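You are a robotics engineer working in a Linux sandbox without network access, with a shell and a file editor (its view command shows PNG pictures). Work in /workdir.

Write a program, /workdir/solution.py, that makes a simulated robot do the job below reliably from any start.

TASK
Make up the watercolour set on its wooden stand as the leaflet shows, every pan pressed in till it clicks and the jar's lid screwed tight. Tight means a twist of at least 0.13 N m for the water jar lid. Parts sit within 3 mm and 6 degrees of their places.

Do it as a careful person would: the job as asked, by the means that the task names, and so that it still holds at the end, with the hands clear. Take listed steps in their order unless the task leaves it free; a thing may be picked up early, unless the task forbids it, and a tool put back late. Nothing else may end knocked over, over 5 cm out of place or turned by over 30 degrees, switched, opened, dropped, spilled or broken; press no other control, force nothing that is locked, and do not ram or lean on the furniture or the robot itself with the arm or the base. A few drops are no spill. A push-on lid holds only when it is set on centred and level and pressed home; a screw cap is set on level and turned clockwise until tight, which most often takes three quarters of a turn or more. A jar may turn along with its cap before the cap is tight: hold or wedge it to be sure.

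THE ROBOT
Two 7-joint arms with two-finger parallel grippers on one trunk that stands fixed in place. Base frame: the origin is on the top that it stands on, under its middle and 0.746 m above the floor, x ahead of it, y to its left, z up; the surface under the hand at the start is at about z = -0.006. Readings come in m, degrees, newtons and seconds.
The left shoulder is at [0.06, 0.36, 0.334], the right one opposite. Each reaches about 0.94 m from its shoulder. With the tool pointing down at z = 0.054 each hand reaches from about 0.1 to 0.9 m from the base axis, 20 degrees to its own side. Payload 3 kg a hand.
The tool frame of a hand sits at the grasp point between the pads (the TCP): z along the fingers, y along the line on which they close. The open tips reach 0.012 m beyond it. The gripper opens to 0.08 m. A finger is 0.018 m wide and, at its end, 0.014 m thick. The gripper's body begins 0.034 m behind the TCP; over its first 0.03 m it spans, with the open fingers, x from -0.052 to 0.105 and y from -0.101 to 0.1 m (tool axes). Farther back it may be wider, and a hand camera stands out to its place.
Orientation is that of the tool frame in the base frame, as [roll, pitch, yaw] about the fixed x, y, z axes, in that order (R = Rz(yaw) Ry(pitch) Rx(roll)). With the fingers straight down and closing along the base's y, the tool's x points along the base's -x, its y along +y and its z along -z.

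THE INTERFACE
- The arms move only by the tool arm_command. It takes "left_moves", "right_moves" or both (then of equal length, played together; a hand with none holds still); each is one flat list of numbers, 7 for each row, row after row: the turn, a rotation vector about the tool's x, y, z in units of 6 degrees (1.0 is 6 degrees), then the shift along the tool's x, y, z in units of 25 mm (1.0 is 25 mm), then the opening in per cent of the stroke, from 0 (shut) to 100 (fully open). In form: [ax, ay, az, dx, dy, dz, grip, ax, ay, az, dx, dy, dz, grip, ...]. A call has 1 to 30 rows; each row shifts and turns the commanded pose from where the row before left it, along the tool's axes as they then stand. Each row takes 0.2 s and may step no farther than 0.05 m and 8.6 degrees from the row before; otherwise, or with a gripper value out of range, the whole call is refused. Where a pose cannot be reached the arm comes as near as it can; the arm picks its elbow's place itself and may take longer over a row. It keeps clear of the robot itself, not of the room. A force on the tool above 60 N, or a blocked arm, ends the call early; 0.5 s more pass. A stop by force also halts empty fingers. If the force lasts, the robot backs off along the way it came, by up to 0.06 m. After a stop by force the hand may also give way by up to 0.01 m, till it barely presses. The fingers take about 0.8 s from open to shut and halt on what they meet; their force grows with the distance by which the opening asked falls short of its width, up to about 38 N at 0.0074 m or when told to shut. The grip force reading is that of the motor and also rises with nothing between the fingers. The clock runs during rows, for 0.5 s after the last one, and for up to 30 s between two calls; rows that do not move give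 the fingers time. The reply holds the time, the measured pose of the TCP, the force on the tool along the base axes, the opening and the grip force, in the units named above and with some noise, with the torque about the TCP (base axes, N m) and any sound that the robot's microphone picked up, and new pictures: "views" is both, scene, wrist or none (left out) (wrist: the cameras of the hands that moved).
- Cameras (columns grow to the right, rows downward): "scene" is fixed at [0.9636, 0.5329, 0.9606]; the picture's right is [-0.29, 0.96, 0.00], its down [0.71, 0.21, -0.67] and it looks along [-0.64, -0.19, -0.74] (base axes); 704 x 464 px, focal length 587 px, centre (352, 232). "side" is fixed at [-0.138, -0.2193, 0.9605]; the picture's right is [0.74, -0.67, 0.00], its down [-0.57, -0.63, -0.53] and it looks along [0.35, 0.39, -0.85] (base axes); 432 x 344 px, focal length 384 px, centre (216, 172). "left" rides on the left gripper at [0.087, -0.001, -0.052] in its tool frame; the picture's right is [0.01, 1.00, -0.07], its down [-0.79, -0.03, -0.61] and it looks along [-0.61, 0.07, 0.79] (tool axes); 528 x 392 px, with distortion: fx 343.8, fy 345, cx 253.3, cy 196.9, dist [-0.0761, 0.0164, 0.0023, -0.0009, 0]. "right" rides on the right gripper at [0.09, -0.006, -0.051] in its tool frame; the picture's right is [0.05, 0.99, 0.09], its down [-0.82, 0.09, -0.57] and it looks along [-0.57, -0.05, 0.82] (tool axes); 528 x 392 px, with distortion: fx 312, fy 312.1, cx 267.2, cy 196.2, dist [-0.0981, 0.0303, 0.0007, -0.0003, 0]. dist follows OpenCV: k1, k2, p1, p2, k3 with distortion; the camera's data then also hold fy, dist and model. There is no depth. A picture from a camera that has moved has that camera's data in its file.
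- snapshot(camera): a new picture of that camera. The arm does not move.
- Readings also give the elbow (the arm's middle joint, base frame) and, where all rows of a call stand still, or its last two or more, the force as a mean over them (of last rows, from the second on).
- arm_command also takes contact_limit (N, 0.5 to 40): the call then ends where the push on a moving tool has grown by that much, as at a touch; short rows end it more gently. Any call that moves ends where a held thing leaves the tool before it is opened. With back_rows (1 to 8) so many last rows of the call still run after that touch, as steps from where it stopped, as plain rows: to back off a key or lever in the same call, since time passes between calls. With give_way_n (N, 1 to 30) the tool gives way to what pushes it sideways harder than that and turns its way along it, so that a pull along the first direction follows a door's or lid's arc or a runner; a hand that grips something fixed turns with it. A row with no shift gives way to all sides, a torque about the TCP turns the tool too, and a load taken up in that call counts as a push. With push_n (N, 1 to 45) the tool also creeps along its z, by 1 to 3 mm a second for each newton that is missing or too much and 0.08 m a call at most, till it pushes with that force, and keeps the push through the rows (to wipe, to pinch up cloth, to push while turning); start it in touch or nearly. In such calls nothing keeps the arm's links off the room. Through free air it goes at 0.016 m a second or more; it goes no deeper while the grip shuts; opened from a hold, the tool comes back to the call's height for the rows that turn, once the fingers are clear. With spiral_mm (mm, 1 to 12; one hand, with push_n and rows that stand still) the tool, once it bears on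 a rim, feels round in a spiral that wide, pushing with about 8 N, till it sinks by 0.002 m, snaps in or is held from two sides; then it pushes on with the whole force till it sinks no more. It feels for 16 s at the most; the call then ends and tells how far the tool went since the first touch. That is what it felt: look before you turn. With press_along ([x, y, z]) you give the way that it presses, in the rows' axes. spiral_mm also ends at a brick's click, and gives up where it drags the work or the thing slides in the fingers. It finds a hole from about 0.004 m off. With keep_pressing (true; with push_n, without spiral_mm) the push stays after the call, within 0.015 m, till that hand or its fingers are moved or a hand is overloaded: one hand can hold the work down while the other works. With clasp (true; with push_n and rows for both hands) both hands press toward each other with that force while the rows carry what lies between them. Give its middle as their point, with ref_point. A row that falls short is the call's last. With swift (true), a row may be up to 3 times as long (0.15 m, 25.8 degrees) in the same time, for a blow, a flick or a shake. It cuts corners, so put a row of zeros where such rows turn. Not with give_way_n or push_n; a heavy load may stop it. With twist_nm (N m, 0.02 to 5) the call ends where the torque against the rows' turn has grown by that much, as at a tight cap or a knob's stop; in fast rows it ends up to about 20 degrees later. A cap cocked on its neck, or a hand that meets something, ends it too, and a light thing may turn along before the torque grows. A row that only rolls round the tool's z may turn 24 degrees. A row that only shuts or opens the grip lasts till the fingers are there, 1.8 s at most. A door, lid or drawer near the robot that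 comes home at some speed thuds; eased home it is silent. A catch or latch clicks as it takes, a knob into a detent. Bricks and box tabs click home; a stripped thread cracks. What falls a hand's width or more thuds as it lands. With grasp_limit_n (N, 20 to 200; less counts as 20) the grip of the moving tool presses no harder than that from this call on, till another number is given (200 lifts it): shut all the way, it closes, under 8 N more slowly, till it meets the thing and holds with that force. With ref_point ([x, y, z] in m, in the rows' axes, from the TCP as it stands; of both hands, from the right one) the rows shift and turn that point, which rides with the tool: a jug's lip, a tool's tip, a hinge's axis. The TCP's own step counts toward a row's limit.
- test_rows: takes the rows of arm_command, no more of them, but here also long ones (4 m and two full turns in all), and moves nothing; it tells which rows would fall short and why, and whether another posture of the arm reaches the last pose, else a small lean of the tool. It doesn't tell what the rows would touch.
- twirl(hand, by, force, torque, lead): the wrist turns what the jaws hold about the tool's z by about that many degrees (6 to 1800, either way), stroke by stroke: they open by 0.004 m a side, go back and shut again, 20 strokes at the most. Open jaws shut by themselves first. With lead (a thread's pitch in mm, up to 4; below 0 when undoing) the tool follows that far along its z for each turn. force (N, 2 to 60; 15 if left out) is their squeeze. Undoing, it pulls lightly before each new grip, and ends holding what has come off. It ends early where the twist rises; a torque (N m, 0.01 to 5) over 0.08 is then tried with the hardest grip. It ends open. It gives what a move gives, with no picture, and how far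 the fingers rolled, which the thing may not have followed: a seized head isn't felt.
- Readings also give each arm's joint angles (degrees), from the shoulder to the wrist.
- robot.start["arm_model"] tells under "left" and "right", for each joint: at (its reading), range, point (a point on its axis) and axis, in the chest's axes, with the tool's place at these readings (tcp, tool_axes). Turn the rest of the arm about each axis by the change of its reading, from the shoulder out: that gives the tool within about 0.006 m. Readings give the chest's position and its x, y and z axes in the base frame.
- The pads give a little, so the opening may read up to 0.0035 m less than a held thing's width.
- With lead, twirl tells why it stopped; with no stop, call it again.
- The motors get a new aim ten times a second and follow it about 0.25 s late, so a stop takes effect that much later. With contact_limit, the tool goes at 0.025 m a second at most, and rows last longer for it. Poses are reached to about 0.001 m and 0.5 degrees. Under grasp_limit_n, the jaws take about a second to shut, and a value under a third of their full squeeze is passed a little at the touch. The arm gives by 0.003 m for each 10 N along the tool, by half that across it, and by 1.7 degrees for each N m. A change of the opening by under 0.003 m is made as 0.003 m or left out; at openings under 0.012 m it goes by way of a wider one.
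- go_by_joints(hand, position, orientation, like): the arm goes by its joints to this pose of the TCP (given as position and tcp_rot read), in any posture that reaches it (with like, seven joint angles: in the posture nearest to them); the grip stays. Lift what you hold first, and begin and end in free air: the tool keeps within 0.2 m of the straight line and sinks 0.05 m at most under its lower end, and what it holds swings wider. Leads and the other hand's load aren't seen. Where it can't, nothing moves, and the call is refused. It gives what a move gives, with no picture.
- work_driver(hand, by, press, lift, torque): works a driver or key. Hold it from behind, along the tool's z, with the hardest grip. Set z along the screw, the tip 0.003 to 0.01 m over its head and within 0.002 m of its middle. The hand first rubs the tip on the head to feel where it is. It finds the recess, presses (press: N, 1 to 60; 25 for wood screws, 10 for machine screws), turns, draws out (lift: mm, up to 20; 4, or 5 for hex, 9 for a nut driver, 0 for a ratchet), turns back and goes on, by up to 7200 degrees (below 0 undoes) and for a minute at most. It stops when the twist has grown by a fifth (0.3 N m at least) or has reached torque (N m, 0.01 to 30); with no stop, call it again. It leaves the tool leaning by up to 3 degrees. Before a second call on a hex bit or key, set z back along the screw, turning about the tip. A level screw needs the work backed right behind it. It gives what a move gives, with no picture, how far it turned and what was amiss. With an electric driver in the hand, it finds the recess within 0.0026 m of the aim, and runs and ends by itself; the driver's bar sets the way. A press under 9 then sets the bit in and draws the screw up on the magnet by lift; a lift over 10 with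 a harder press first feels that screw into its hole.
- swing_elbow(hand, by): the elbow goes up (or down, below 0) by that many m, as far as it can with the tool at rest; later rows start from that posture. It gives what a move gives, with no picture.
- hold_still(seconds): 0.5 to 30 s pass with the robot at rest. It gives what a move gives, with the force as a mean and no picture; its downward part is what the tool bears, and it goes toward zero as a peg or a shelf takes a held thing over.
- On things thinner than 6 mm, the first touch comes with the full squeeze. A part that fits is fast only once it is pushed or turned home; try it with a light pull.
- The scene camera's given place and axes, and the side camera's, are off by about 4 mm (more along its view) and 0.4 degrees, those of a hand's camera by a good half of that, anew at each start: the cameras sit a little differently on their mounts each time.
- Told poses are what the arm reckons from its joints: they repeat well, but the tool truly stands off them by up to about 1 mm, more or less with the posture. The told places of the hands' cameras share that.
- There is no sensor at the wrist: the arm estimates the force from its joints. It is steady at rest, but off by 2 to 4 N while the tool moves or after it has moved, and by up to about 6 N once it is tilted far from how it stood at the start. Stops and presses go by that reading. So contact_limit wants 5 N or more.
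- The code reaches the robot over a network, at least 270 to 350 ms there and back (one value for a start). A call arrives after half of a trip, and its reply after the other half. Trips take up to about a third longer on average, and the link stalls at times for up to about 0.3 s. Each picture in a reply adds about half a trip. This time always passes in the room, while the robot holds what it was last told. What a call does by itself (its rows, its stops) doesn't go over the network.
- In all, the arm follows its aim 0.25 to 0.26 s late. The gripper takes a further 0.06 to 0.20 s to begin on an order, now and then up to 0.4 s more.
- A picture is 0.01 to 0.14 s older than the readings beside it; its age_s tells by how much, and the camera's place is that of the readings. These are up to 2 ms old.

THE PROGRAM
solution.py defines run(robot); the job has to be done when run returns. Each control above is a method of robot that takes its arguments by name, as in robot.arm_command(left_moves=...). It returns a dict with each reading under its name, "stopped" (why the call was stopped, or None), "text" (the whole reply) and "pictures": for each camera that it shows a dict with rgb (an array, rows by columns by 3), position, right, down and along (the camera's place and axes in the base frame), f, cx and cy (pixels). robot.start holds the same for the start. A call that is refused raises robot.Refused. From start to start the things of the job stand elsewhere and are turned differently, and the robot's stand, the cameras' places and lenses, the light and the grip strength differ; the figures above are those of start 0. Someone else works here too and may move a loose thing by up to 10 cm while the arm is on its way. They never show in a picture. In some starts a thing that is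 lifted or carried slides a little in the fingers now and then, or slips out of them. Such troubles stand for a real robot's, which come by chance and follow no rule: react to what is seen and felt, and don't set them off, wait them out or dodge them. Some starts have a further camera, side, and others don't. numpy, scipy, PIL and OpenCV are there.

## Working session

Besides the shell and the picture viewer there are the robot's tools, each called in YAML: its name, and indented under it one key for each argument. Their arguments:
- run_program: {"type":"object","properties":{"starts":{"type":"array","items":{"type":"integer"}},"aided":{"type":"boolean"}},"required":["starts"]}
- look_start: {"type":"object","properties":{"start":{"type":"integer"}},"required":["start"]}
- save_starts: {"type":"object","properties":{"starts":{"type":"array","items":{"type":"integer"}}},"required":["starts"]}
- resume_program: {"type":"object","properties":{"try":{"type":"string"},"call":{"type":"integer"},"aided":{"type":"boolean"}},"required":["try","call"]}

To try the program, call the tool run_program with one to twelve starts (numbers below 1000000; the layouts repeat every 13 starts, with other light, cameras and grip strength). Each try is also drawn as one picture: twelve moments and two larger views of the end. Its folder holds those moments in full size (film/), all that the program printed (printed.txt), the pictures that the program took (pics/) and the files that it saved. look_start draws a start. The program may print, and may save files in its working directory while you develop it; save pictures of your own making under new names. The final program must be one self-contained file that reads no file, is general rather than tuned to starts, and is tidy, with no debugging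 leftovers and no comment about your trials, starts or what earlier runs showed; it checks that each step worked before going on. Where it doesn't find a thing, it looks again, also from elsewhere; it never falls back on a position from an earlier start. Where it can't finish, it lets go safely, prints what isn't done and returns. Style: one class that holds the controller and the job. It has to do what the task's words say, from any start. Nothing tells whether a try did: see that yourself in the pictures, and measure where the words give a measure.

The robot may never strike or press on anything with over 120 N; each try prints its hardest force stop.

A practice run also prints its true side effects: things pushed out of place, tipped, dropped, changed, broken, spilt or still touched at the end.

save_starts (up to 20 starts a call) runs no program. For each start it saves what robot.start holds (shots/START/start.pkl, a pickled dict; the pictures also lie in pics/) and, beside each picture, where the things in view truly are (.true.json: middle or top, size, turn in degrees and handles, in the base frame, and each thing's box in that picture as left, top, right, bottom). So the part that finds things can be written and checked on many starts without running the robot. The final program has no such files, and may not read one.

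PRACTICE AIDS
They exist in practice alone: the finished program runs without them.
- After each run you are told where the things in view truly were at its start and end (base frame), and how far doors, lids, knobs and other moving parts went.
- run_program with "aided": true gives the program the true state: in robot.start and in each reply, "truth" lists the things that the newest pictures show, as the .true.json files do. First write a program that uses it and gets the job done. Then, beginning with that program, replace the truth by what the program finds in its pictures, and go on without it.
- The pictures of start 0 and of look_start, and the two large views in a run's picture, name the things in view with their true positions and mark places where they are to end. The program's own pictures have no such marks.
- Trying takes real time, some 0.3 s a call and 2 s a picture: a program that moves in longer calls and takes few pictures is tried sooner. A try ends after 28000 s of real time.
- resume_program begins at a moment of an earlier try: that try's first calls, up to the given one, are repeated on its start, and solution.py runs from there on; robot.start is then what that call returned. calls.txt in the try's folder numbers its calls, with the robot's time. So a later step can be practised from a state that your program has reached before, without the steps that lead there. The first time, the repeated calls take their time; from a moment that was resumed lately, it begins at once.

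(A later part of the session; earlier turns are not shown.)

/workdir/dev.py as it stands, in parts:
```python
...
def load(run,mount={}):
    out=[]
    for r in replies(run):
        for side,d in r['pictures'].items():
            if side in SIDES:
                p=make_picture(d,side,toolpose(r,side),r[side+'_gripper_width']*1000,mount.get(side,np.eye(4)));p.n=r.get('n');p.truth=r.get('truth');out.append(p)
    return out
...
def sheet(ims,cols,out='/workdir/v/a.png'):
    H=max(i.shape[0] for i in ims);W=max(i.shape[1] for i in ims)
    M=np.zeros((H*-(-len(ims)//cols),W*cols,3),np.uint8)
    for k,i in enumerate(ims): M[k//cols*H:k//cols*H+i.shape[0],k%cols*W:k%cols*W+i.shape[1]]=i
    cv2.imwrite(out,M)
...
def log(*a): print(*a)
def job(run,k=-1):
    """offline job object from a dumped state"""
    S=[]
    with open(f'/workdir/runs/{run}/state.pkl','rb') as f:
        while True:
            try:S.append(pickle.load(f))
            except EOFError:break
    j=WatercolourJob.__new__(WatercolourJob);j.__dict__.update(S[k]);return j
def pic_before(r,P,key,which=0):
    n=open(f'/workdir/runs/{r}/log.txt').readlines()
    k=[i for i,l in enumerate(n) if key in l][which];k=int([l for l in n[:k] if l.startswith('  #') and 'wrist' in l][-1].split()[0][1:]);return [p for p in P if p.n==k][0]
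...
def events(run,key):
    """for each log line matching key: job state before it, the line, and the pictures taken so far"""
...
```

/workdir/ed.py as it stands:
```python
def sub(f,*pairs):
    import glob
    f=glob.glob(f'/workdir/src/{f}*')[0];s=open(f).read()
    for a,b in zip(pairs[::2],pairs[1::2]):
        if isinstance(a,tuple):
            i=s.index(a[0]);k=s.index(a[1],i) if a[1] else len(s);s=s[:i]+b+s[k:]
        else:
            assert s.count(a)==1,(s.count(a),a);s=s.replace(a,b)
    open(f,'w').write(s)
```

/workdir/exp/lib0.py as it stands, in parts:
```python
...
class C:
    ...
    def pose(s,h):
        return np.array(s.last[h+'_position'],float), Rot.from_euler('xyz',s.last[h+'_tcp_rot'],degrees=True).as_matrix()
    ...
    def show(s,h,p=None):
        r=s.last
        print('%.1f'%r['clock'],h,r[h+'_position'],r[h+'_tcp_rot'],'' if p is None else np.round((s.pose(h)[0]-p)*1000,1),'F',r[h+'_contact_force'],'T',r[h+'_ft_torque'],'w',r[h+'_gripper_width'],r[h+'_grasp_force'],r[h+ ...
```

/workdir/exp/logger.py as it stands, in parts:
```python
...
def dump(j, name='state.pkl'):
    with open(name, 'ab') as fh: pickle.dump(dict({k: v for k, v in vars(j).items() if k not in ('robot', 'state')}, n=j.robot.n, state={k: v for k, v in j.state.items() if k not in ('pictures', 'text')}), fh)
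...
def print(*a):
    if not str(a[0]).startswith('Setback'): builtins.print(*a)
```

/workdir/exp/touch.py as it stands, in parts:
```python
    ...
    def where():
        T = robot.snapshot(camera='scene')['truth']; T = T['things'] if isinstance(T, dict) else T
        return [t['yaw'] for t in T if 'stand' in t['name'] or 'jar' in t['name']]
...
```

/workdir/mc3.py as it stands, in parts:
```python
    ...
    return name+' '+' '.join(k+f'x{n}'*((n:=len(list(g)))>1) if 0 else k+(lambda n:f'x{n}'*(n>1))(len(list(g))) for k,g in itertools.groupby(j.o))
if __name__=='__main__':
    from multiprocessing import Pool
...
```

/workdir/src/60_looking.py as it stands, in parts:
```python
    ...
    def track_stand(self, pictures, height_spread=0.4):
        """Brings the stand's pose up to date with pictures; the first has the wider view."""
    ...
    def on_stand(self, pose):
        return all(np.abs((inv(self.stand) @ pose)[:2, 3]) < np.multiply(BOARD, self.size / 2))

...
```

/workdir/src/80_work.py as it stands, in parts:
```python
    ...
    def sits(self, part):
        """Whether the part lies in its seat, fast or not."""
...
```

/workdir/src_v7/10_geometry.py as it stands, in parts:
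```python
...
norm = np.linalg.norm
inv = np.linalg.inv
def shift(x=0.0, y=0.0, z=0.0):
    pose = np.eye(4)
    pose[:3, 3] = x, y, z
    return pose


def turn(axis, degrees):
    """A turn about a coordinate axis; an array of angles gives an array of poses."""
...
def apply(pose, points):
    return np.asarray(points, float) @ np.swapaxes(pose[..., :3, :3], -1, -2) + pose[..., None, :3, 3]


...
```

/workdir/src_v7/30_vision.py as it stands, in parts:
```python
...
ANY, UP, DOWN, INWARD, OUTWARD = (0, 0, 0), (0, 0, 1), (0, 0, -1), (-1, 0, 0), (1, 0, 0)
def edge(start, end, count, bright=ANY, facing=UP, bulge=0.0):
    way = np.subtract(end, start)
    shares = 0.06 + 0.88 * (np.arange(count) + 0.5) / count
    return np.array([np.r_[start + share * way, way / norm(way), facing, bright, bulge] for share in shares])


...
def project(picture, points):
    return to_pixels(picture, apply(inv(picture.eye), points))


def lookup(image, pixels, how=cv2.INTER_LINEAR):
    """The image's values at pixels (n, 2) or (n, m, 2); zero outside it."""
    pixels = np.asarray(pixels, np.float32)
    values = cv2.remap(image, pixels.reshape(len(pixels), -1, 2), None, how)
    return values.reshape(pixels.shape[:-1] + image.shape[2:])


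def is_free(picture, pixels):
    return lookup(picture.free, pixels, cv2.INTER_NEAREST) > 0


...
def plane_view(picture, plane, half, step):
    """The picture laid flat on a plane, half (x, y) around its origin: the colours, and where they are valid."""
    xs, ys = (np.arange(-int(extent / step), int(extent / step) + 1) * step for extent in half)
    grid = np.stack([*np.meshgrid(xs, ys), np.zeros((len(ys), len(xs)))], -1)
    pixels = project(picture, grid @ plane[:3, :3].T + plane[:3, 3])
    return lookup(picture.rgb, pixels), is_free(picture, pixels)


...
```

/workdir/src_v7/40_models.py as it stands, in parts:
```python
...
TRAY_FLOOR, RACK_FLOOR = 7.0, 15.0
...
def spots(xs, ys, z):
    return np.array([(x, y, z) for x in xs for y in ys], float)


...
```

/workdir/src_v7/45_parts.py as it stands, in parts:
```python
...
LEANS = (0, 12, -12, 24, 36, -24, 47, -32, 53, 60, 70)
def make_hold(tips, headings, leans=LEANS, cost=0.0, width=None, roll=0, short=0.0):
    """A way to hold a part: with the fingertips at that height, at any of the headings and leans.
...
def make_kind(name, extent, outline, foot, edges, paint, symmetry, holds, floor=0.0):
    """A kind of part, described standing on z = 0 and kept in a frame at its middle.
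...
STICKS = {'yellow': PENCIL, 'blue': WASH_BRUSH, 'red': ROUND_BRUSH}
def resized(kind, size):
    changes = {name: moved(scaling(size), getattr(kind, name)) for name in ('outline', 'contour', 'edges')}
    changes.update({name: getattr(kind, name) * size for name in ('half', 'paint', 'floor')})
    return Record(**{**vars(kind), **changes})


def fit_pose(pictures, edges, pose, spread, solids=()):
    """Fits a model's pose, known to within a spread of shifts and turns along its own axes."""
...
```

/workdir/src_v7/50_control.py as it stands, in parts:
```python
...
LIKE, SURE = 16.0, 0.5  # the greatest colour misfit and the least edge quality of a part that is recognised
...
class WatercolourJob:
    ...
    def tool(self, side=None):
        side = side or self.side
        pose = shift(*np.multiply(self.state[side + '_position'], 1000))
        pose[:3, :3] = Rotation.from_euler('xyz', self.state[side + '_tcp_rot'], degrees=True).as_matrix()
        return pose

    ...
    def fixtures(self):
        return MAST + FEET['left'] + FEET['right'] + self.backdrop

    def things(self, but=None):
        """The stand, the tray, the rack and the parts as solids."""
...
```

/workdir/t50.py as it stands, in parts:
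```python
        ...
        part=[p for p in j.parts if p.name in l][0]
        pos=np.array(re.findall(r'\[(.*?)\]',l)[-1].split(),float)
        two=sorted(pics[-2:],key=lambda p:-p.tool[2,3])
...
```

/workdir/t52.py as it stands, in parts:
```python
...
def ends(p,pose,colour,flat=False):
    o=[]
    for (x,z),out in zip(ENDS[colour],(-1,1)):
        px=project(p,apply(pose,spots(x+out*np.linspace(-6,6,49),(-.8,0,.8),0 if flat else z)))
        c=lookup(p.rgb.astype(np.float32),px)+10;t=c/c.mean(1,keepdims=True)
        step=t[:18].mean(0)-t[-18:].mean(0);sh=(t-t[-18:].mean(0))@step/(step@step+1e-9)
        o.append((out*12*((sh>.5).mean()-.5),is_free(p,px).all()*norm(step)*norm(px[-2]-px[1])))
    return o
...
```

```bash
cd /workdir && cat > t55.py <<'E'
from dev import *
r='037_start216';j=job(r);P={p.n:p for p in load(r,j.mount)}
part=[p for p in j.parts if 'pencil' in p.name][0]
ims=[]
for n in (682,684,686,688,759,763,765,788,790,792):
    p=P[n];pl=j.stand@part.seat
    im,ok=plane_view(p,pl,(125,22),0.35);im=(im*(.5+.5*ok[...,None]))[::-1,:,::-1].astype(np.uint8).copy()
    for u in(-84,66,87):
        x=int(round(u*j.size/.35+im.shape[1]//2));im[:14,x]=(255,255,0);im[-14:,x]=(255,255,0)
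    cv2.putText(im,str(n),(5,20),0,.6,(0,255,0),2);ims.append(im)
sheet(ims,2)
E
OMP_NUM_THREADS=1 python t55.py
```

```text
(no output)
```

View /workdir/v/a.png

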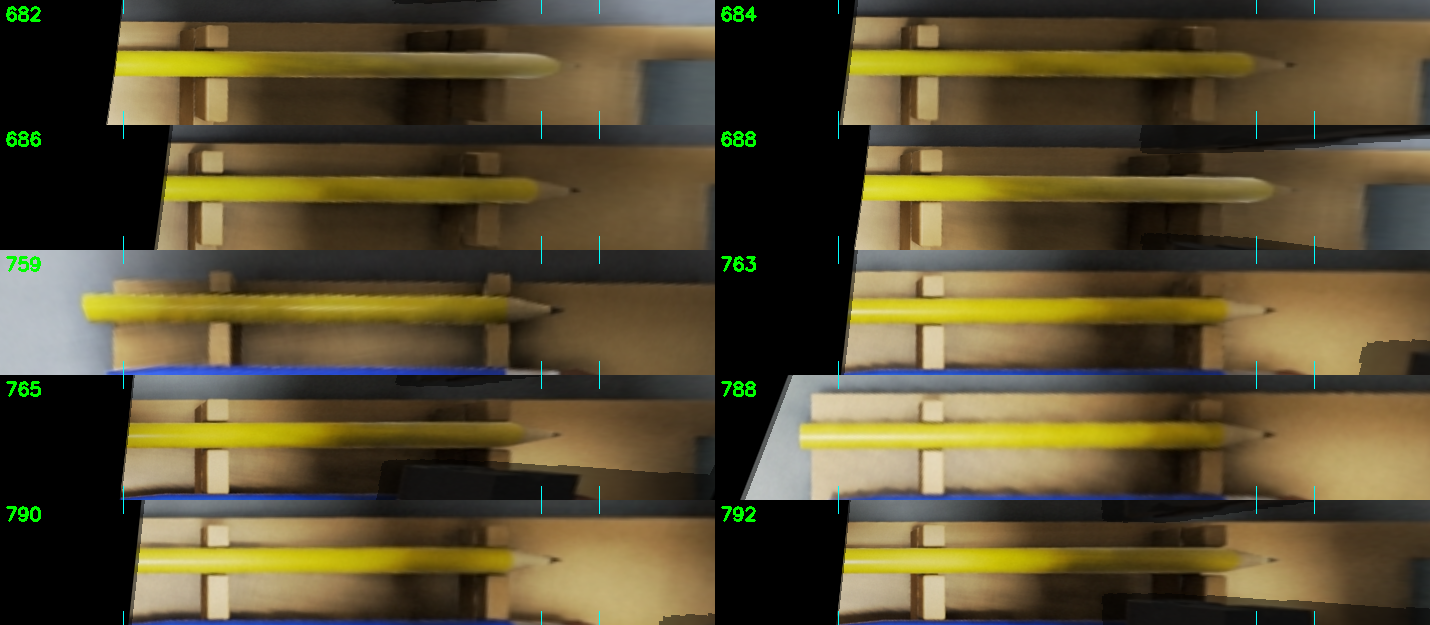

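```bash
cd /workdir && cat > t56.py <<'E'
"""collect stick inspections: wide picture, close picture, edge-fit pose"""
from dev import *
import dev
dev.log=lambda *a:0
def collect(r):
    out=[]
    for j,l,pics in events(r,r'(track|OVER) .*(pencil|brush)'):
        part=[p for p in j.parts if p.name in l][0];part.kind=resized(STICKS[part.colour],j.size)
        if 'OVER' in l:
            if 'True' not in l: continue
            ps=[pics[-1]];what='over';pos=(j.stand@part.seat)[:3,3]
        else:
            pos=np.array(re.findall(r'\[(.*?)\]',l)[-1].split(),float)
            ps=sorted(pics[-2:],key=lambda p:-p.tool[Z,3])
            if abs(norm((ps[0].tool-ps[1].tool)[:3,3])-80)>16: continue
            what='stand' if j.on_stand(shift(*pos)) else 'rack'
        if what!='rack':
            j.track_stand(ps);pose=j.stand@part.seat
            if what=='stand' and norm(pose[:3,3]-pos)>16: continue
        else: pose=part.pose.copy();pose[:3,3]=pos
        solids=j.things(part)+j.fixtures()
        e=(inv(pose)@ps[0].eye)[:3,3]
        out.append(dict(run=r,n=ps[0].n,name=part.name,colour=part.colour,size=j.size,what=what,end='tip' if e[0]>0 else 'butt',pics=ps,pose=pose,solids=solids))
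    for o in out:
        for p in o['pics']: p.rgb=p.rgb.astype(np.uint8)
    return out
if __name__=='__main__':
    from multiprocessing import Pool
    import os
    R=[os.path.basename(d) for d in sorted(glob.glob('runs/03[3-7]_*'))+sorted(glob.glob('runs/02[0-9]_*')) if os.path.exists(d+'/state.pkl') and 'SEAT yellow pencil' in open(d+'/log.txt').read()]
    def safe(r):
        try: return collect(r)
        except Exception as e: print(r,repr(e)[:80]);return []
    with Pool(2) as P: A=sum(P.map(safe,R,1),[])
    pickle.dump(A,open('v/sticks2.pkl','wb'));print(len(R),len(A))
E
OMP_NUM_THREADS=1 timeout 560 python t56.py | tail -30
```

```text
28 273
```

```bash
cd /workdir && cat > e1.py <<'E'
from ed import sub
sub('45', """fallen=False, colour=None)""", """ends=np.zeros((0, 3)), fallen=False, colour=None)""",
("    ends = [edge((x, -1.7, z)", "def make_fallen"), '''    ends = np.array([(butt, 0, butt_radius + 4), (paint_end, 0, 8.7)])
    rims = [edge(end - (0, 1.7, 0), end + (0, 1.7, 0), count) for end, count in zip(ends, (6, 12))]
    holds = [make_hold(0.5, (0, 180), LEANS[:5], abs(roll) / 10, roll=roll, short=abs(roll) / 8)
             for roll in (0, 8, -8, 15, -15, 20, -20)]
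    kind = make_kind(name, (184, 9, 9), np.vstack([edge((-75, y, 4.5), (75, y, 4.5), 16) for y in (-4.5, 4.5)]), [],
                     [shape] + rims, spots(np.arange(butt + 2, paint_end - 1, 2.5), (-1.5, 1.5), 4.5), 360, holds, RACK_FLOOR)
    kind.ends = ends - kind.half * UP
    return kind


''',
"('half', 'paint', 'floor')", "('half', 'paint', 'ends', 'floor')",
'''def locate(pictures''', '''def tints_at(picture, points):
    """The colours at the points less their brightness, and which of them show."""
    pixels = project(picture, points)
    colours = lookup(picture.rgb, pixels) + 10
    return colours / colours.mean(-1, keepdims=True) - 1, is_free(picture, pixels)


def line_up(picture, kind, pose):
    """A stick's pose, shifted along it so that its paint begins and ends where the picture shows it to."""
    steps, score = np.arange(-30, 30.1, 0.25), 0
    tints, shown = tints_at(picture, apply(pose, kind.paint))
    paint = np.median(np.vstack([tints[shown], (1e-3, 0, 0)]), 0)
    for end, inward in zip(kind.ends, (1, -1)):
        tints, shown = tints_at(picture, apply(pose, end + spots(steps, (-1.5, 0, 1.5), 0)).reshape(-1, 3, 3))
        painted = np.clip((tints @ paint - 2 * norm(np.cross(tints, paint), axis=2)) / (0.7 * paint @ paint), 0, 1)
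        score += inward * gaussian_filter1d(painted.mean(1), 7, order=1) * minimum_filter1d(shown.all(1), 21)
    return pose @ shift(steps[((score + 0.01) * np.exp(-(steps / 35) ** 2)).argmax()])


def locate(pictures''',
"""    pixels = project(picture, apply(poses, kind.paint))
    colours = lookup(picture.rgb, pixels) + 10
    tints = colours / colours.mean(2, keepdims=True) - 1
    paint = np.median(tints, (0, 1))
    painted = np.where(is_free(picture, pixels), np""", """    tints, shown = tints_at(picture, apply(poses, kind.paint))
    paint = np.median(tints, (0, 1))
    painted = np.where(shown, np""")
sub('10','import gaussian_filter1d','import gaussian_filter1d, minimum_filter1d')
E
PYTHONPATH=. python e1.py && cat > t57.py <<'E'
from dev import *
import os,sys
A=pickle.load(open('v/sticks2.pkl','rb'))
for o in A:
    o['kind']=resized(STICKS[o['colour']],o['size'])
    for p in o['pics']: p.rgb=p.rgb.astype(np.float32)
def old(o):
    f=fit_pose(o['pics'],o['kind'].edges,o['pose'],(4,3,0,0,0,2),o['solids']);return f.pose,f.quality
if not os.path.exists('v/sticks2_old.pkl'):
    from multiprocessing import Pool
    pickle.dump(Pool(2).map(old,A),open('v/sticks2_old.pkl','wb'))
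for o,(P,q) in zip(A,pickle.load(open('v/sticks2_old.pkl','rb'))): o['old']=P;o['q']=q
if __name__=='__main__':
    G={}
    for i,o in enumerate(A):
        d=[(inv(o['old'])@line_up(o['pics'][0],o['kind'],o['old']@shift(s)))[0,3] for s in(0,-14,14)]
        G.setdefault((o['colour'],o['what'],o['end']),[]).append(d[0])
        if abs(d[0])>1.5 or np.ptp(d)>.6: print(i,o['run'],o['n'],o['colour'],o['what'],o['end'],np.round(d,1),'old',round((inv(o['pose'])@o['old'])[0,3],1),round(o['q'],2))
    for k in sorted(G): v=np.array(G[k]);print(k,len(v),np.median(v).round(2),np.percentile(v,[10,90]).round(1))
E
OMP_NUM_THREADS=1 python t57.py
```

```text
19 035_start138 507 yellow stand butt [-1.8 -1.8 -1.5] old 1.1 0.76
54 035_start214 730 yellow over butt [ 0.5 -8.2  0.8] old 1.3 0.91
64 036_start199 663 yellow over butt [ 0.3 -4.7  0.5] old 0.2 0.91
103 036_start216 466 yellow rack butt [-10.2 -10.5 -10. ] old 10.7 0.64
108 036_start216 525 red stand butt [-3.  -3.  -2.8] old 3.4 0.72
112 037_start216 667 yellow rack butt [-10.2 -10.5 -10.2] old 11.2 0.62
115 037_start216 702 yellow stand butt [-11.  -11.3 -10.8] old -0.3 0.56
116 037_start216 705 blue rack butt [-3.  -3.2 -3. ] old 3.3 0.69
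122 037_start216 763 yellow stand butt [-12.2 -12.5 -12. ] old -1.0 0.71
128 037_start216 790 yellow stand butt [-12.3 -12.3 -12. ] old -1.1 0.69
('blue', 'over', 'butt') 10 0.25 [0.2 0.5]
('blue', 'over', 'tip') 18 0.0 [-0.3  0.2]
('blue', 'rack', 'butt') 7 0.0 [-1.4  0. ]
('blue', 'rack', 'tip') 21 0.0 [-0.2  0.5]
('blue', 'stand', 'butt') 11 0.25 [-0.2  0.5]
('blue', 'stand', 'tip') 22 0.25 [-0.   0.5]
('red', 'over', 'butt') 10 0.37 [0.2 0.8]
('red', 'over', 'tip') 20 0.25 [0.  0.5]
('red', 'rack', 'butt') 5 0.25 [-0.3  0.8]
('red', 'rack', 'tip') 24 0.25 [-0.   0.5]
('red', 'stand', 'butt') 6 0.0 [-1.6  0.7]
('red', 'stand', 'tip') 23 0.25 [0.  0.7]
('yellow', 'over', 'butt') 9 0.25 [0.2 0.5]
('yellow', 'over', 'tip') 19 0.25 [-0.3  0.3]
('yellow', 'rack', 'butt') 7 -0.25 [-10.2   0.2]
('yellow', 'rack', 'tip') 21 0.0 [-0.5  0.5]
('yellow', 'stand', 'butt') 11 -0.25 [-12.2   0.2]
('yellow', 'stand', 'tip') 29 0.25 [-0.1  0.6]
```

```bash
cd /workdir && cat > t58.py <<'E'
from t57 import *
ims=[]
for i in map(int,sys.argv[1:]):
    o=A[i];p=o['pics'][0];pl=line_up(p,o['kind'],o['old'])@shift(z=4.2)
    im,ok=plane_view(p,pl,(120,14),0.35);im=(im*(.5+.5*ok[...,None]))[::-1,:,::-1].astype(np.uint8).copy()
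    for u in o['kind'].ends[:,0]:
        x=int(round(u/.35+im.shape[1]//2));im[:22,x]=(255,255,0);im[-22:,x]=(255,255,0)
    cv2.putText(im,str(i),(5,20),0,.6,(0,255,0),2);ims.append(im)
sheet(ims,2)
E
OMP_NUM_THREADS=1 python t58.py 19 54 64 103 108 112 115 116
```

```text
(no output)
```

View /workdir/v/a.png

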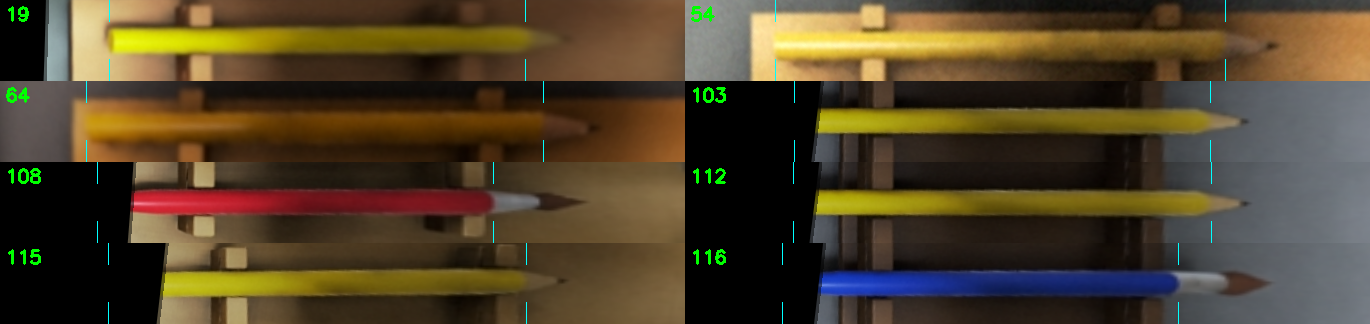

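```bash
cd /workdir && cat > t59.py <<'E'
from t57 import *
steps=np.arange(-40,40.1,.25)
D=[]
for o in A:
    p=o['pics'][0];k=o['kind'];P0=line_up(p,k,o['old'])
    for dy in(0,1.5,-1.5):
        P=P0@shift(0,dy)
        t,s=tints_at(p,apply(P,k.paint));paint=np.median(t[s],0)
        D.append((paint,[tints_at(p,apply(P,e+spots(steps,(-1.5,0,1.5),0)).reshape(-1,3,3)) for e in k.ends]))
for hue in(2,3,4,6):
  for sat in(.5,.7,1.):
    for pw in(1,.5):
        R=[];E=[]
        for paint,ends in D:
            sc=0
            for (t,s),inw in zip(ends,(1,-1)):
                pa=np.clip((t@paint-hue*norm(np.cross(t,paint),axis=2))/(sat*paint@paint),0,1)
                sc=sc+(np.maximum(inw*gaussian_filter1d(pa.mean(1),7,order=1)*minimum_filter1d(s.all(1),21),0)+.001)**pw
            R.append(sc[np.abs(steps)>3].max()/sc[np.abs(steps)<=1.5].max());E.append(steps[sc.argmax()])
        R=np.array(R)**(1/pw);print(hue,sat,pw,'ratio',np.percentile(R,[50,90,99]).round(2),np.sort(R)[-4:],np.argsort(R)[-4:]//3,'err>1.2:',(np.abs(E)>1.2).sum())
E
OMP_NUM_THREADS=1 python t59.py
```

```text
2 0.5 1 ratio [0.31 0.49 1.46] [2.31 2.55 2.78 2.8 ] [261 261 261  64] err>1.2: 24
2 0.5 0.5 ratio [0.3  0.45 1.33] [1.53 1.67 1.88 1.88] [261 261 261  64] err>1.2: 11
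2 0.7 1 ratio [0.32 0.43 0.84] [0.95 0.95 1.04 1.05] [ 54 261  54  64] err>1.2: 2
2 0.7 0.5 ratio [0.31 0.43 0.69] [0.83 0.91 0.93 0.98] [64 54 54 54] err>1.2: 0
2 1.0 1 ratio [0.37 0.5  0.71] [0.78 0.8  0.84 0.91] [64 64 54 64] err>1.2: 0
2 1.0 0.5 ratio [0.35 0.5  0.72] [0.81 0.86 0.87 0.92] [54 64 64 64] err>1.2: 3
3 0.5 1 ratio [0.31 0.43 1.06] [1.51 1.56 1.92 1.96] [261 261 261  64] err>1.2: 16
3 0.5 0.5 ratio [0.3  0.44 1.  ] [1.26 1.31 1.32 1.39] [261  64  64  64] err>1.2: 9
3 0.7 1 ratio [0.31 0.44 0.76] [0.91 0.92 0.93 1.08] [ 64  64 261  64] err>1.2: 1
3 0.7 0.5 ratio [0.31 0.44 0.81] [1.01 1.01 1.02 1.08] [64 64 64 54] err>1.2: 6
3 1.0 1 ratio [0.37 0.51 0.69] [0.81 0.81 0.84 0.94] [58 64 64 64] err>1.2: 0
3 1.0 0.5 ratio [0.35 0.52 0.75] [0.96 1.02 1.03 1.03] [58 64 64 64] err>1.2: 8
4 0.5 1 ratio [0.31 0.42 0.93] [1.17 1.19 1.34 1.51] [261 261  64 261] err>1.2: 7
4 0.5 0.5 ratio [0.3  0.44 1.01] [1.15 1.26 1.26 1.38] [261 261 261  64] err>1.2: 15
4 0.7 1 ratio [0.32 0.47 0.72] [0.82 0.82 0.92 1.02] [261 261 261  64] err>1.2: 1
4 0.7 0.5 ratio [0.31 0.48 0.9 ] [1.   1.08 1.1  1.25] [ 64 261 261  64] err>1.2: 11
4 1.0 1 ratio [0.37 0.53 0.71] [0.77 0.79 0.81 0.95] [261 261 261  64] err>1.2: 2
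4 1.0 0.5 ratio [0.36 0.54 0.86] [1.06 1.13 1.15 1.22] [261  64  64  64] err>1.2: 14
6 0.5 1 ratio [0.31 0.49 0.8 ] [0.89 0.94 0.97 0.98] [ 54  64  58 261] err>1.2: 6
6 0.5 0.5 ratio [0.31 0.51 1.01] [1.17 1.2  1.21 1.26] [ 54  64 261  58] err>1.2: 24
6 0.7 1 ratio [0.33 0.51 0.71] [0.78 0.81 0.81 0.83] [ 1  1 64 58] err>1.2: 18
6 0.7 0.5 ratio [0.33 0.54 0.93] [1.1  1.11 1.13 1.18] [  1  58 261  64] err>1.2: 26
6 1.0 1 ratio [0.38 0.58 0.75] [0.79 0.81 0.81 0.86] [ 1 64  1 58] err>1.2: 30
6 1.0 0.5 ratio [0.37 0.6  0.99] [1.11 1.15 1.16 1.22] [261  58 261  64] err>1.2: 42
```

```bash
cd /workdir && cat > e1.py <<'E'
from ed import sub
sub('45', "- 2 * norm(np.cross(tints, paint), axis=2)) / (0.7 * paint", "- 3 * norm(np.cross(tints, paint), axis=2)) / (0.85 * paint",
"""(3, 3, 8, 0, tilt / 2, 2)
""", """(3, 3, 8, 0, tilt / 2, 2)
        lined_up = fit_pose(pictures, kind.edges, line_up(pictures[0], kind, fit.pose), (0.2, 1, 0, 0, 0, 1), solids)
        if lined_up.quality > fit.quality - 0.12:
            fit = lined_up
""")
sub('80', ("                    fit = fit_pose([picture], part.kind.edges, part.pose, (3, 3, 0", "                    log('  OVER'"),
"""                    solids = self.things(part) + self.fixtures()
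                    if long:
                        fit = locate([picture], part.kind, part.pose, solids, 0)
                        part.pose = part.pose @ shift((inv(part.pose) @ fit.pose)[X, 3] * (fit.quality > SURE))
                    else:
                        fit = fit_pose([picture], part.kind.edges, part.pose, (3, 3, 0, 0, 0, 3), solids)
                    part.seated = fit.quality > SURE and norm((fit.pose - part.pose)[:2, 3]) < 2.5 and self.sits(part)
""")
E
PYTHONPATH=. python e1.py && cat > t60.py <<'E'
from t57 import *
def one(i):
    o=A[i];k=o['kind'];T=line_up(o['pics'][0],k,o['old']);R=np.random.default_rng(i);out=[]
    for s in(R.normal()*1.5,R.uniform(-15,15)):
        f=locate(o['pics'],k,T@shift(s,R.normal()*1.)@turn(Z,R.normal()*.4),o['solids'],0)
        out.append((s,*(inv(T)@f.pose)[:2,3],f.quality))
    return out
from multiprocessing import Pool
R=np.array(Pool(2).map(one,range(len(A))))
for i,r in enumerate(R):
    if np.abs(r[:,1:3]).max()>1: print(i,A[i]['run'],A[i]['colour'],A[i]['what'],A[i]['end'],r.round(2).tolist())
print(R[:,:,1:3].std(0))
E
OMP_NUM_THREADS=1 python t60.py; python ev.py runs/037_* | cut -c1-400
```

```text
109 036_start216 yellow over tip [[1.25, -0.19, 0.0, 0.9], [10.24, 0.45, 4.69, 0.67]]
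[[0.23 0.05]
 [0.24 0.29]]
== runs/037_start216
 <O VIEW [91. -451.09 5.18] 250.12 0>
#79 214s yellow pan l24 g-1.26 i0.49
#95 245s purple pan l36 g-1.26 i0.69
#111 274s white pan l24 g-1.28 i1.07 ok(0.2,0.2,2.0) click1.
#135 318s teal pan l36 g-1.28 i4.99 i0.09
#153 351s red pan l36 g-1.28 i2.74 ok(-0.4,-0.1,2.1) click2.
#177 396s pink pan l36 g-1.28 i1.65 ok(-0.3,0.2,2.2) click4.
#201 446s blue pan l36 g-1.28 DROP <arm was stopped on its way> found[356, 432, 9] c3F#216
#216 480s blue pan l24 VIA g-0.24 i2.34 OFF(192.6,91.1,8.2,0,0,180)
#232 522s blue pan r36 VIA OFF(192.8,91.2,8.7,0,0,180) g-1.47 refused i-0.3 found[224, 155, 15] c-0#257
#257 583s blue pan r-12 OFF(191.7,88.0,5.1,0,0,90) g-1.26 i0.23
#274 624s green pan l36 g-1.28 i0.1
#292 663s grey pan l36 g-1.28 i0.23 SLID brown pan [21.13 -21.29 0.] [20.7 -21.7 0.3] [-1.4 -0.7 -4.5] 7.7
#317 715s brown pan l36 g-1.28 i0.95 ok(0.3,-0.1,1.8) click26
#342 761s orange pan l36 g-1.28 i1.54
#358 793s black pan l36 g-1.28 i1.15
#375 830s ink eraser r-12 g-2.53 i4.69 i5.39 i0.79 ok(-0.2,0.4,-0.3)
#400 882s white dish r36 g-1.76 i-0.0 ok(-0.1,-0.4,-0.4)
#418 920s white dish r12 g-1.76 i-0.1 ok(-0.7,0.7,-0.1)
#438 960s t blue jar r47 t36.5 <arm has no clear way>
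#439 976s t blue jar r53 t36.5 <arm has no clear way>
#440 991s t blue jar l53 t36.5 g-2.48 i5.66 i5.66 i5.86 i5.46 i5.76 i5.76 i5.56 i5.76 OFF(-2.5,-0.3,4.6,0,0,-10)
#479 1094s t blue jar l12 OFF(-2.6,-0.0,5.0,0,0,-11) g-1.22 i0.8 ok(0.6,-0.4,0.5)
#499 1139s black lid l36 g-2.37 i5.1 i5.1 i5.2 i5.2 i5.1 i5.2 i5.1 i5.1 i5. i5.3 i5.1 i5.1 i5.1 i5.3 i4.9 i5.1 i5.1 i5. i5.2 i5.2 i5.2 i5.1 i5. <lid does not find neck> i0.1
#565 1253s black lid r36 g-1.77 i-1.4 ok(0.5,0.6,-0.7) NIP 10.4 0.08 0.51 0.08 NIP 11.6 0.08 0.48 0.09 <TWIRL True 6.46 5.36> ok(0.2,-0.1,-5.5)
#662 1522s low pencil l-12 g-1.77 i-0. OFF(9.6,-0.1,-0.0,-0,-0,-0)
#684 1568s low pencil l-12 OFF(10.7,-0.4,-0.0,-0,-0,-0) g-1.67 i-0.3 ok(0.4,-0.3,-0.0)
#702 1599s wash brush l-12 g-1.77 i-0.0 OFF(1.9,-0.1,-0.0,-0,-0,-0)
#722 1635s wash brush l-12 ok(-0.5,0.1,-0.0)
#727 1644s ound brush l-12 g-1.67 i2.31 i2.31 i2.31 i2.11 ok(1.0,-0.4,0.0) <OVER yellow pencil False 0.6 [1.57 5.94 0. 0. 0. 0.71] [2.01 5.59]> <OVER blue wash brush False 0.99 [-1.62 0.78 0. 0. 0. -0.03] [-2.13 0.8>
#759 1705s low pencil r0 ok(-1.0,0.8,0.0)
#766 1723s wash brush r0 OFF(-2.2,0.7,0.0,-0,-0,-0) g-1.97 i-0.2 ok(-0.7,0.3,-0.0) <OVER yellow pencil False 0.68 [4.29 -0.13 0. 0. 0. -0.05] [3.27 0.71]>
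#788 1760s low pencil r0 ok(-1.0,0.8,0.0) END 1778
== runs/037_start221

#61 163s yellow pan l36 g-1.11 i1.09 ok(-0.4,-0.1,1.0) click37
#87 211s green pan l24 g-1.11 i1.05 ok(-0.4,-0.1,1.3) click40
#113 258s white pan l36 g-0.97 i1.95 ok(0.5,-0.1,0.6) click40
#139 307s grey pan l36 <grey pan is no longer there> found[243, 532, 9] c1#148
#148 331s grey pan l36 g-0.97 i1.61 ok(0.2,0.3,1.1) click38
#174 393s red pan l24 g-1.07 i1.71 ok(0.4,0.2,1.4) click38
#200 442s pink pan l24 g-1.07 i1.34 ok(-0.3,0.0,2.0) click40
#226 490s blue pan l36 g-1.11 i1.19 ok(-0.3,-0.2,1.0) click41
#252 538s teal pan r24 g-1.07 i1.13 ok(-0.2,0.2,1.9) click41
#281 596s orange pan l24 VIA g-1.11 i-1.2 OFF(146.7,93.4,5.0,0,0,0)
#299 631s orange pan r12 OFF(146.7,93.3,5.2,0,0,0) g-1.07 i1.04 ok(-0.3,-0.1,1.2) click41
#329 693s brown pan l36 g-0.97 i1.87 ok(-0.0,0.4,1.1) click39
#357 746s purple pan l36 g-1.07 i1.12 ok(-0.1,-0.1,0.7) click45
#385 800s black pan l36 g-0.97 i1.85 ok(0.3,0.4,2.0) click41
#411 850s ink eraser l12 g-1.52 i0.06 ok(-0.7,0.3,0.1)
#429 882s white dish l24 g-1.9 i-0.2 ok(0.9,-0.3,-1.1)
#447 917s white dish l12 g-1.4 i-0.1 ok(-0.4,0.5,-0.4)
#465 951s t blue jar l12 g-0.71 i0.32 ok(-0.3,0.3,0.3)
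#485 995s black lid l0 g-1.58 i-0.1 ok(-0.4,0.1,0.3) NIP 10.8 -0.2 0.26 -0.11 NIP 13.2 -0.11 0.31 -0.12 <TWIRL True 6.54 5.58> ok(0.4,-0.6,-5.4)
#585 1262s low pencil l12 g-1.73 i-0.2 ok(-0.6,0.2,-0.0)
#604 1297s wash brush l12 g-1.73 i0.34 ok(-0.2,-0.2,0.0)
#623 1331s ound brush r0 g-1.63 i-0.6 ok(-0.5,-0.2,-0.0) END 1387
== runs/037_start222

#63 178s yellow pan r0 g-0.92 i1.81 ok(-0.3,0.1,1.6) click47
#90 228s green pan r24 g-0.92 i3.6 i1.3 ok(0.1,0.4,1.3) click52
#119 281s white pan r0 g-0.85 i2.53 ok(0.0,0.2,1.3) click47
#146 332s orange pan r12 g-1.05 i1.16 ok(-0.1,-0.2,1.1) click38
#172 382s red pan r0 g-0.85 i1.22 ok(0.7,-0.3,1.9) click26
#197 428s pink pan r-12 g-1.05 i5.33 i1.43 ok(-0.8,0.3,1.8) click52
#227 485s blue pan r-12 g-0.92 i2.89 ok(-0.0,-0.2,1.2) click35
#253 534s grey pan r12 g-0.85 i3.4 i6.5 i3.1 ok(-0.1,-0.3,1.4) click37
#283 594s purple pan r24 g-1.05 i0.93 ok(-0.3,-0.3,1.0) click34
#309 646s brown pan r12 g-1.05 i0.1 ok(0.1,-0.3,1.6) click23
#334 697s teal pan r12 g-1.05 i1.75 ok(-0.3,-0.3,1.0) click42
#360 748s black pan r24 g-0.85 i0.83 ok(0.1,-0.2,1.0) click40
#386 800s ink eraser r24 g-1.74 i0.48 ok(0.1,-0.3,0.4)
#404 834s white dish r47 g-2.59 i-0.6 ok(-0.2,0.3,-0.9)
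#422 869s white dish r47 g-1.59 i-1.0 ok(-0.2,0.3,-0.8)
#440 907s t blue jar r24 g-0.65 i1.13 ok(-0.2,0.2,0.4)
#460 952s black lid r24 g-0.97 i0.26 ok(0.4,-0.3,0.4) NIP 8.8 0.07 0.53 0.07 NIP 10.4 0.07 0.52 0.09 <TWIRL True 5.92 5.72> ok(0.2,-0.6,-4.9)
#547 1187s low pencil r0 g-1.65 i-0.5 ok(0.4,0.4,0.0)
#565 1222s wash brush r0 g-1.65 i-0.2 ok(0.1,0.5,0.0)
#583 1255s ound brush r12 g-1.65 i-0.2 ok(-0.1,-0.3,-0.0) END 1304
== runs/037_start223

#63 172s yellow pan r12 g-0.9 i0.65 ok(-0.3,-0.4,1.7) click20
#88 218s green pan r24 g-0.9 i0.81 ok(0.3,-0.0,0.8) click23
#113 265s white pan r12 g-1.13 i0.96 ok(0.0,0.5,1.5) click23
#138 311s grey pan r12 g-1.13 i0.77 ok(0.1,0.3,1.2) click22
#163 357s red pan r12 g-1.13 i2.01 ok(0.1,0.4,1.8) click20
#188 407s pink pan r36 VIA g-0.9 i-0.3 OFF(96.0,38.3,4.5,0,0,0)
#204 438s pink pan l0 OFF(96.0,38.2,5.4,0,0,0) g-0.93 i1.6 ok(-0.2,0.3,2.3) click19
#231 494s blue pan r-12 g-0.9 i1.13 ok(0.2,-0.1,1.3) click25
#259 550s teal pan r12 g-1.13 i1.14 ok(0.3,0.2,1.6) click23
#284 600s orange pan r12 g-1.13 i0.97 ok(0.1,-0.3,1.8) click27
#309 649s brown pan l12 g-1.13 i4.08 i5.78 i1.68 ok(-0.2,0.2,1.2) click19
#340 712s purple pan l24 VIA g-0.9 i-0.1 OFF(95.9,96.3,5.3,0,0,-0)
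#356 743s purple pan l0 OFF(96.0,96.2,5.2,0,0,-0) g-0.93 i1.56 ok(-0.2,0.2,1.9) click18
#381 790s black pan r24 VIA g-0.9 i0.41 OFF(68.9,97.4,5.4,0,0,-0)
#400 830s black pan l0 OFF(69.1,97.2,5.2,0,0,-0) g-0.93 i1.23 ok(-0.4,0.1,1.5) click34
#428 885s ink eraser l24 g-1.95 DROP <arm was stopped on its way> found[276, -230, 27] c4#444
#444 926s ink eraser l-12 OFF(1.8,32.8,5.2,0,0,179) g-3.38 i0.02 ok(-1.1,-0.0,0.6)
#462 960s white dish r47 g-2.5 i-0.6 ok(0.1,0.4,-1.0)
#482 999s white dish r53 g-1.3 i-0.9 ok(0.3,0.6,-1.2)
#500 1032s t blue jar r24 g-0.51 i0.68 ok(0.2,0.7,0.1)
#520 1074s black lid r24 g-1.11 i-0.2 ok(-0.3,-0.4,0.8) NIP 11.6 -0.07 0.3 -0.16 NIP 12.8 -0.16 0.32 -0.09 <TWIRL True 6.75 5.76> ok(0.2,-0.5,-5.4)
#623 1354s low pencil r0 g-1.73 i-0.8 ok(0.1,0.5,0.0)
#644 1395s wash brush r0 g-1.73 i-0.4 ok(0.4,0.6,0.0)
#664 1431s ound brush r0 g-1.53 DROP <arm was stopped on its way> found[500, -446, 27] c2#680
#680 1460s ound brush r12 g-1.73 i0.26 ok(0.2,-0.7,-0.0) END 1511
== runs/037_start224

#61 172s yellow pan r0 g-0.99 i1.35 ok(0.2,-0.2,2.0) click19
#86 220s green pan r12 g-1.29 i1.42 ok(0.3,-0.3,1.5) click7.
#110 264s white pan r0 g-1.14 i2.16 ok(0.1,0.4,1.7) click6.
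#134 309s grey pan r0 g-1.14 i1.99
#150 340s red pan r0 g-1.14 i1.84 ok(0.5,0.3,2.0) click24
#175 388s pink pan r-12 g-1.14 i2.42 ok(-0.1,-0.0,1.6) click24
#201 445s blue pan r0 g-1.14 i1.54 ok(-0.1,0.4,0.9) click6.
#225 490s teal pan r12 g-1.14 i1.27 ok(0.4,0.2,1.8) click19
#250 536s orange pan r12 g-1.14 i3.4 i3.6 i1.3 ok(-0.1,0.1,1.5) click21
#279 592s brown pan r12 g-1.14 i1.5 ok(0.5,0.3,1.7) click21
#304 641s purple pan r24 g-1.14 i2.69 ok(0.1,0.1,1.0) click24
#329 695s black pan r12 g-1.14 i3.08 ok(-0.0,0.5,1.3) click8.
#353 746s ink eraser r36 g-2.6 i1.24 ok(0.4,-0.1,-0.0)
#371 780s white dish r36 g-1.92 i-1.1 ok(0.5,0.8,-1.0)
#389 818s white dish r47 g-1.92 i-0.5 ok(-0.4,0.4,-0.9)
#407 855s t blue jar r47 g-0.19 i0.44 ok(0.4,0.2,0.4)
#427 900s black lid r24 g-1.28 i3.03 i-1.1 ok(0.0,-0.3,-0.4) NIP 16.8 -0.08 0.24 -0.12 NIP 18. -0.12 0.27 -0.16 <TWIRL True 5.18 5.52> ok(0.4,-0.7,-4.8)
#527 1128s low pencil r0 g-1.74 i-0.6 ok(0.1,1.3,0.0)
#545 1161s wash brush r0 g-1.74 i0.06 ok(-0.0,1.0,0.0)
#563 1195s ound brush r12 g-1.74 i0.04 ok(-0.3,0.6,0.0) END 1241
== runs/037_start226

#64 175s yellow pan r12 g-1.19 i1.37 ok(-0.3,-0.0,1.3) click20
#89 219s orange pan r24 g-1.19 i-0.5
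#105 250s white pan r12 g-1.06 i-0.2
#121 278s grey pan r12 g-1.06 i1.59 ok(0.0,-0.1,1.6) click8.
#145 323s red pan r12 g-1.06 i0.44
#161 356s pink pan r-12 g-1.06 i3.79 i5.49 i1.39 ok(-1.6,0.1,2.4) click8.
#189 410s blue pan r-12 g-1.19 i0.76 ok(-0.3,0.4,1.5) click24
#214 454s green pan r-12 g-1.06 i2.2 ok(-0.5,-0.1,1.7) click7.
#238 501s teal pan l12 g-1.06 i1.16 ok(0.2,0.1,1.2) click21
#266 556s brown pan l12 g-1.06 i1.4 ok(0.2,0.1,1.3) click19
#291 605s purple pan r24 g-1.06 i1.19 ok(0.1,0.1,1.9) click25
#319 663s black pan r24 g-1.06 i3.62 i4.62 i2.12 ok(0.4,-0.2,1.1) click23
#348 719s ink eraser r36 g-3.82 i0.51 ok(-0.0,-0.3,0.1)
#366 751s white dish r47 g-2.89 i-0.8 ok(-0.3,0.2,-0.7)
#384 788s white dish r47 g-2.19 i-0.7 ok(-0.1,1.0,-0.8)
#402 823s t blue jar r24 g-0.59 i1.03 ok(-0.5,0.2,0.2)
#422 869s black lid r24 g-1.72 i4.95 i-0.2 ok(-0.2,0.1,-0.1) NIP 3.6 -0.08 0.18 0.05 NIP 5.2 0.05 0.33 0.19 NIP 15.2 0.19 0.54 0.12 NIP 16.8 0.12 0.48 -0.04 <TWIRL True 5.18 5.68> ok(-0.3,-0.0,-6.0)
#525 1105s low pencil r0 g-1.9 i-0.2 ok(0.2,0.8,0.0)
#546 1145s wash brush r12 g-1.7 i0.06 ok(-0.9,0.2,0.0)
#566 1179s ound brush r12 g-1.9 i-0.1 ok(-1.5,-0.4,0.0) END 1231
== runs/037_start228

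#63 174s yellow pan r12 g-0.98 i1.09 ok(-0.2,0.1,1.4) click21
#88 222s green pan r12 g-0.98 i0.87 ok(-0.1,0.2,1.1) click22
#113 270s white pan r0 g-1.26 i2.06 ok(-1.9,0.2,-1.8) click22
#138 317s grey pan r12 g-1.26 i0.04
#154 348s red pan r12 g-1.26 i1.41 ok(0.3,0.3,1.6) click22
#179 403s pink pan r24 g-1.26 i-0.3
#196 439s blue pan r12 g-1.26 i0.77 ok(-0.1,0.3,0.8) click21
#221 488s teal pan r12 g-1.26 i1.09 ok(-0.2,-0.2,1.1) click25
#246 538s orange pan r12 g-1.26 i1.81 ok(-0.2,-0.2,1.4) click23
#271 588s brown pan r12 g-1.26 i0.14
#287 620s purple pan r12 g-1.26 i0.28
#303 657s black pan r12 g-1.26 i0.14
#319 692s ink eraser r36 g-4.47 i-0.0 ok(0.5,0.4,0.1)
#337 726s white dish r47 g-1.8 i-0.8 ok(0.2,1.0,-0.7)
#355 761s white dish r53 g-3.1 i-0.6 ok(-0.4,-0.6,-0.9)
#373 798s t blue jar r12 g-0.98 i1. ok(0.2,-0.2,0.5)
#393 843s black lid r24 g-1.93 i-0.2 ok(-0.3,-0.5,1.4) NIP 15.2 -0.15 0.14 -0.07 NIP 17.2 -0.07 0.22 0.03 <TWIRL True 6.47 5.89> ok(-0.3,0.6,-5.6)
#505 1143s low pencil r0 g-2.04 i-0.5 ok(-0.2,1.2,0.0)
#526 1187s wash brush r0 g-2.04 i-0.0 ok(0.1,0.3,0.0)
#546 1225s ound brush r0 g-1.74 i0.34 ok(-0.5,-0.1,0.0) <OVER blue wash brush False 0.91 [1.51 0.25 0. 0. 0. -0.12] [1.66 0.57]>
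#570 1270s wash brush r12 ok(-0.0,0.7,0.0) END 1293
== runs/037_start233

#75 199s yellow pan r0 g-1.09 i1.74 ok(-0.3,-0.4,2.1) click45
#103 248s purple pan r12 g-1.19 i1.43 ok(-0.3,-0.2,1.4) click52
#130 299s white pan r0 g-1.04 i1.73 ok(-0.1,-0.2,1.4) click45
#157 348s orange pan r0 g-1.04 i1.15 ok(0.2,-0.1,1.3) click43
#184 397s red pan r0 g-1.04 i1.06 ok(0.4,-0.2,1.4) click45
#211 447s pink pan r36 VIA g-1.19 i-1.0 OFF(92.1,36.6,4.5,0,0,0)
#228 481s pink pan r0 OFF(91.7,36.6,4.5,0,0,0) g-1.04 i1.02 ok(0.1,0.1,2.1) click37
#254 532s blue pan r0 g-1.04 i0.5 ok(-0.2,0.2,1.1) click46
#281 585s grey pan r0 g-1.04 i1.17 ok(-0.2,-0.5,1.3) click44
#308 635s green pan r-24 g-1.04 i1.3 ok(-0.0,0.1,1.0) click48
#335 687s brown pan r-12 g-1.04 i1.31 ok(0.2,-0.1,1.3) click51
#362 740s teal pan r12 g-1.04 i1.24 ok(0.4,-0.5,1.6) click25
#387 790s black pan r12 <ack pan is not squarely in fingers>
#395 807s black pan r-12 <black pan is no longer there> found[233, 296, 10] c4#407
#407 837s black pan r24 g-1.04 i4.85 i4.95 i4.85 i4.85 i7.45 i8.05 i8.45 i4.75 ok(0.2,0.2,2.0) click39
#449 924s ink eraser l-12 g-2.1 i0.37 ok(0.8,1.1,0.6) <no hand gets at white dish> found[179, -379, 4] c3#480
#480 1005s white dish r53 g-2.16 i-0.1 ok(-0.0,-0.2,-0.8)
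#498 1039s white dish r53 g-2.66 i-0.0 ok(-0.7,-0.8,-0.8)
#516 1077s t blue jar r36 VIA g-0.27 i0.06 OFF(-51.1,-38.3,5.4,0,0,-0)
#532 1123s t blue jar r12 OFF(-51.4,-38.2,5.0,0,0,-0) g-0.97 i0.2 ok(-0.4,0.1,0.1)
#552 1163s black lid r24 g-1.34 i-0.7 ok(-0.3,-0.8,0.1) NIP 13.6 0.06 0.4 -0.16 NIP 14.8 -0.16 0.36 -0.02 <TWIRL True 5.43 5.57> ok(0.4,0.1,-5.7)
#646 1391s low pencil r0 g-1.72 i-0.8 ok(0.3,0.4,0.0)
#665 1425s wash brush r0 g-1.82 i-1.0 ok(0.6,0.1,0.0)
#685 1460s ound brush r0 g-1.72 i-1.0 ok(0.8,0.1,0.0) END 1510
```

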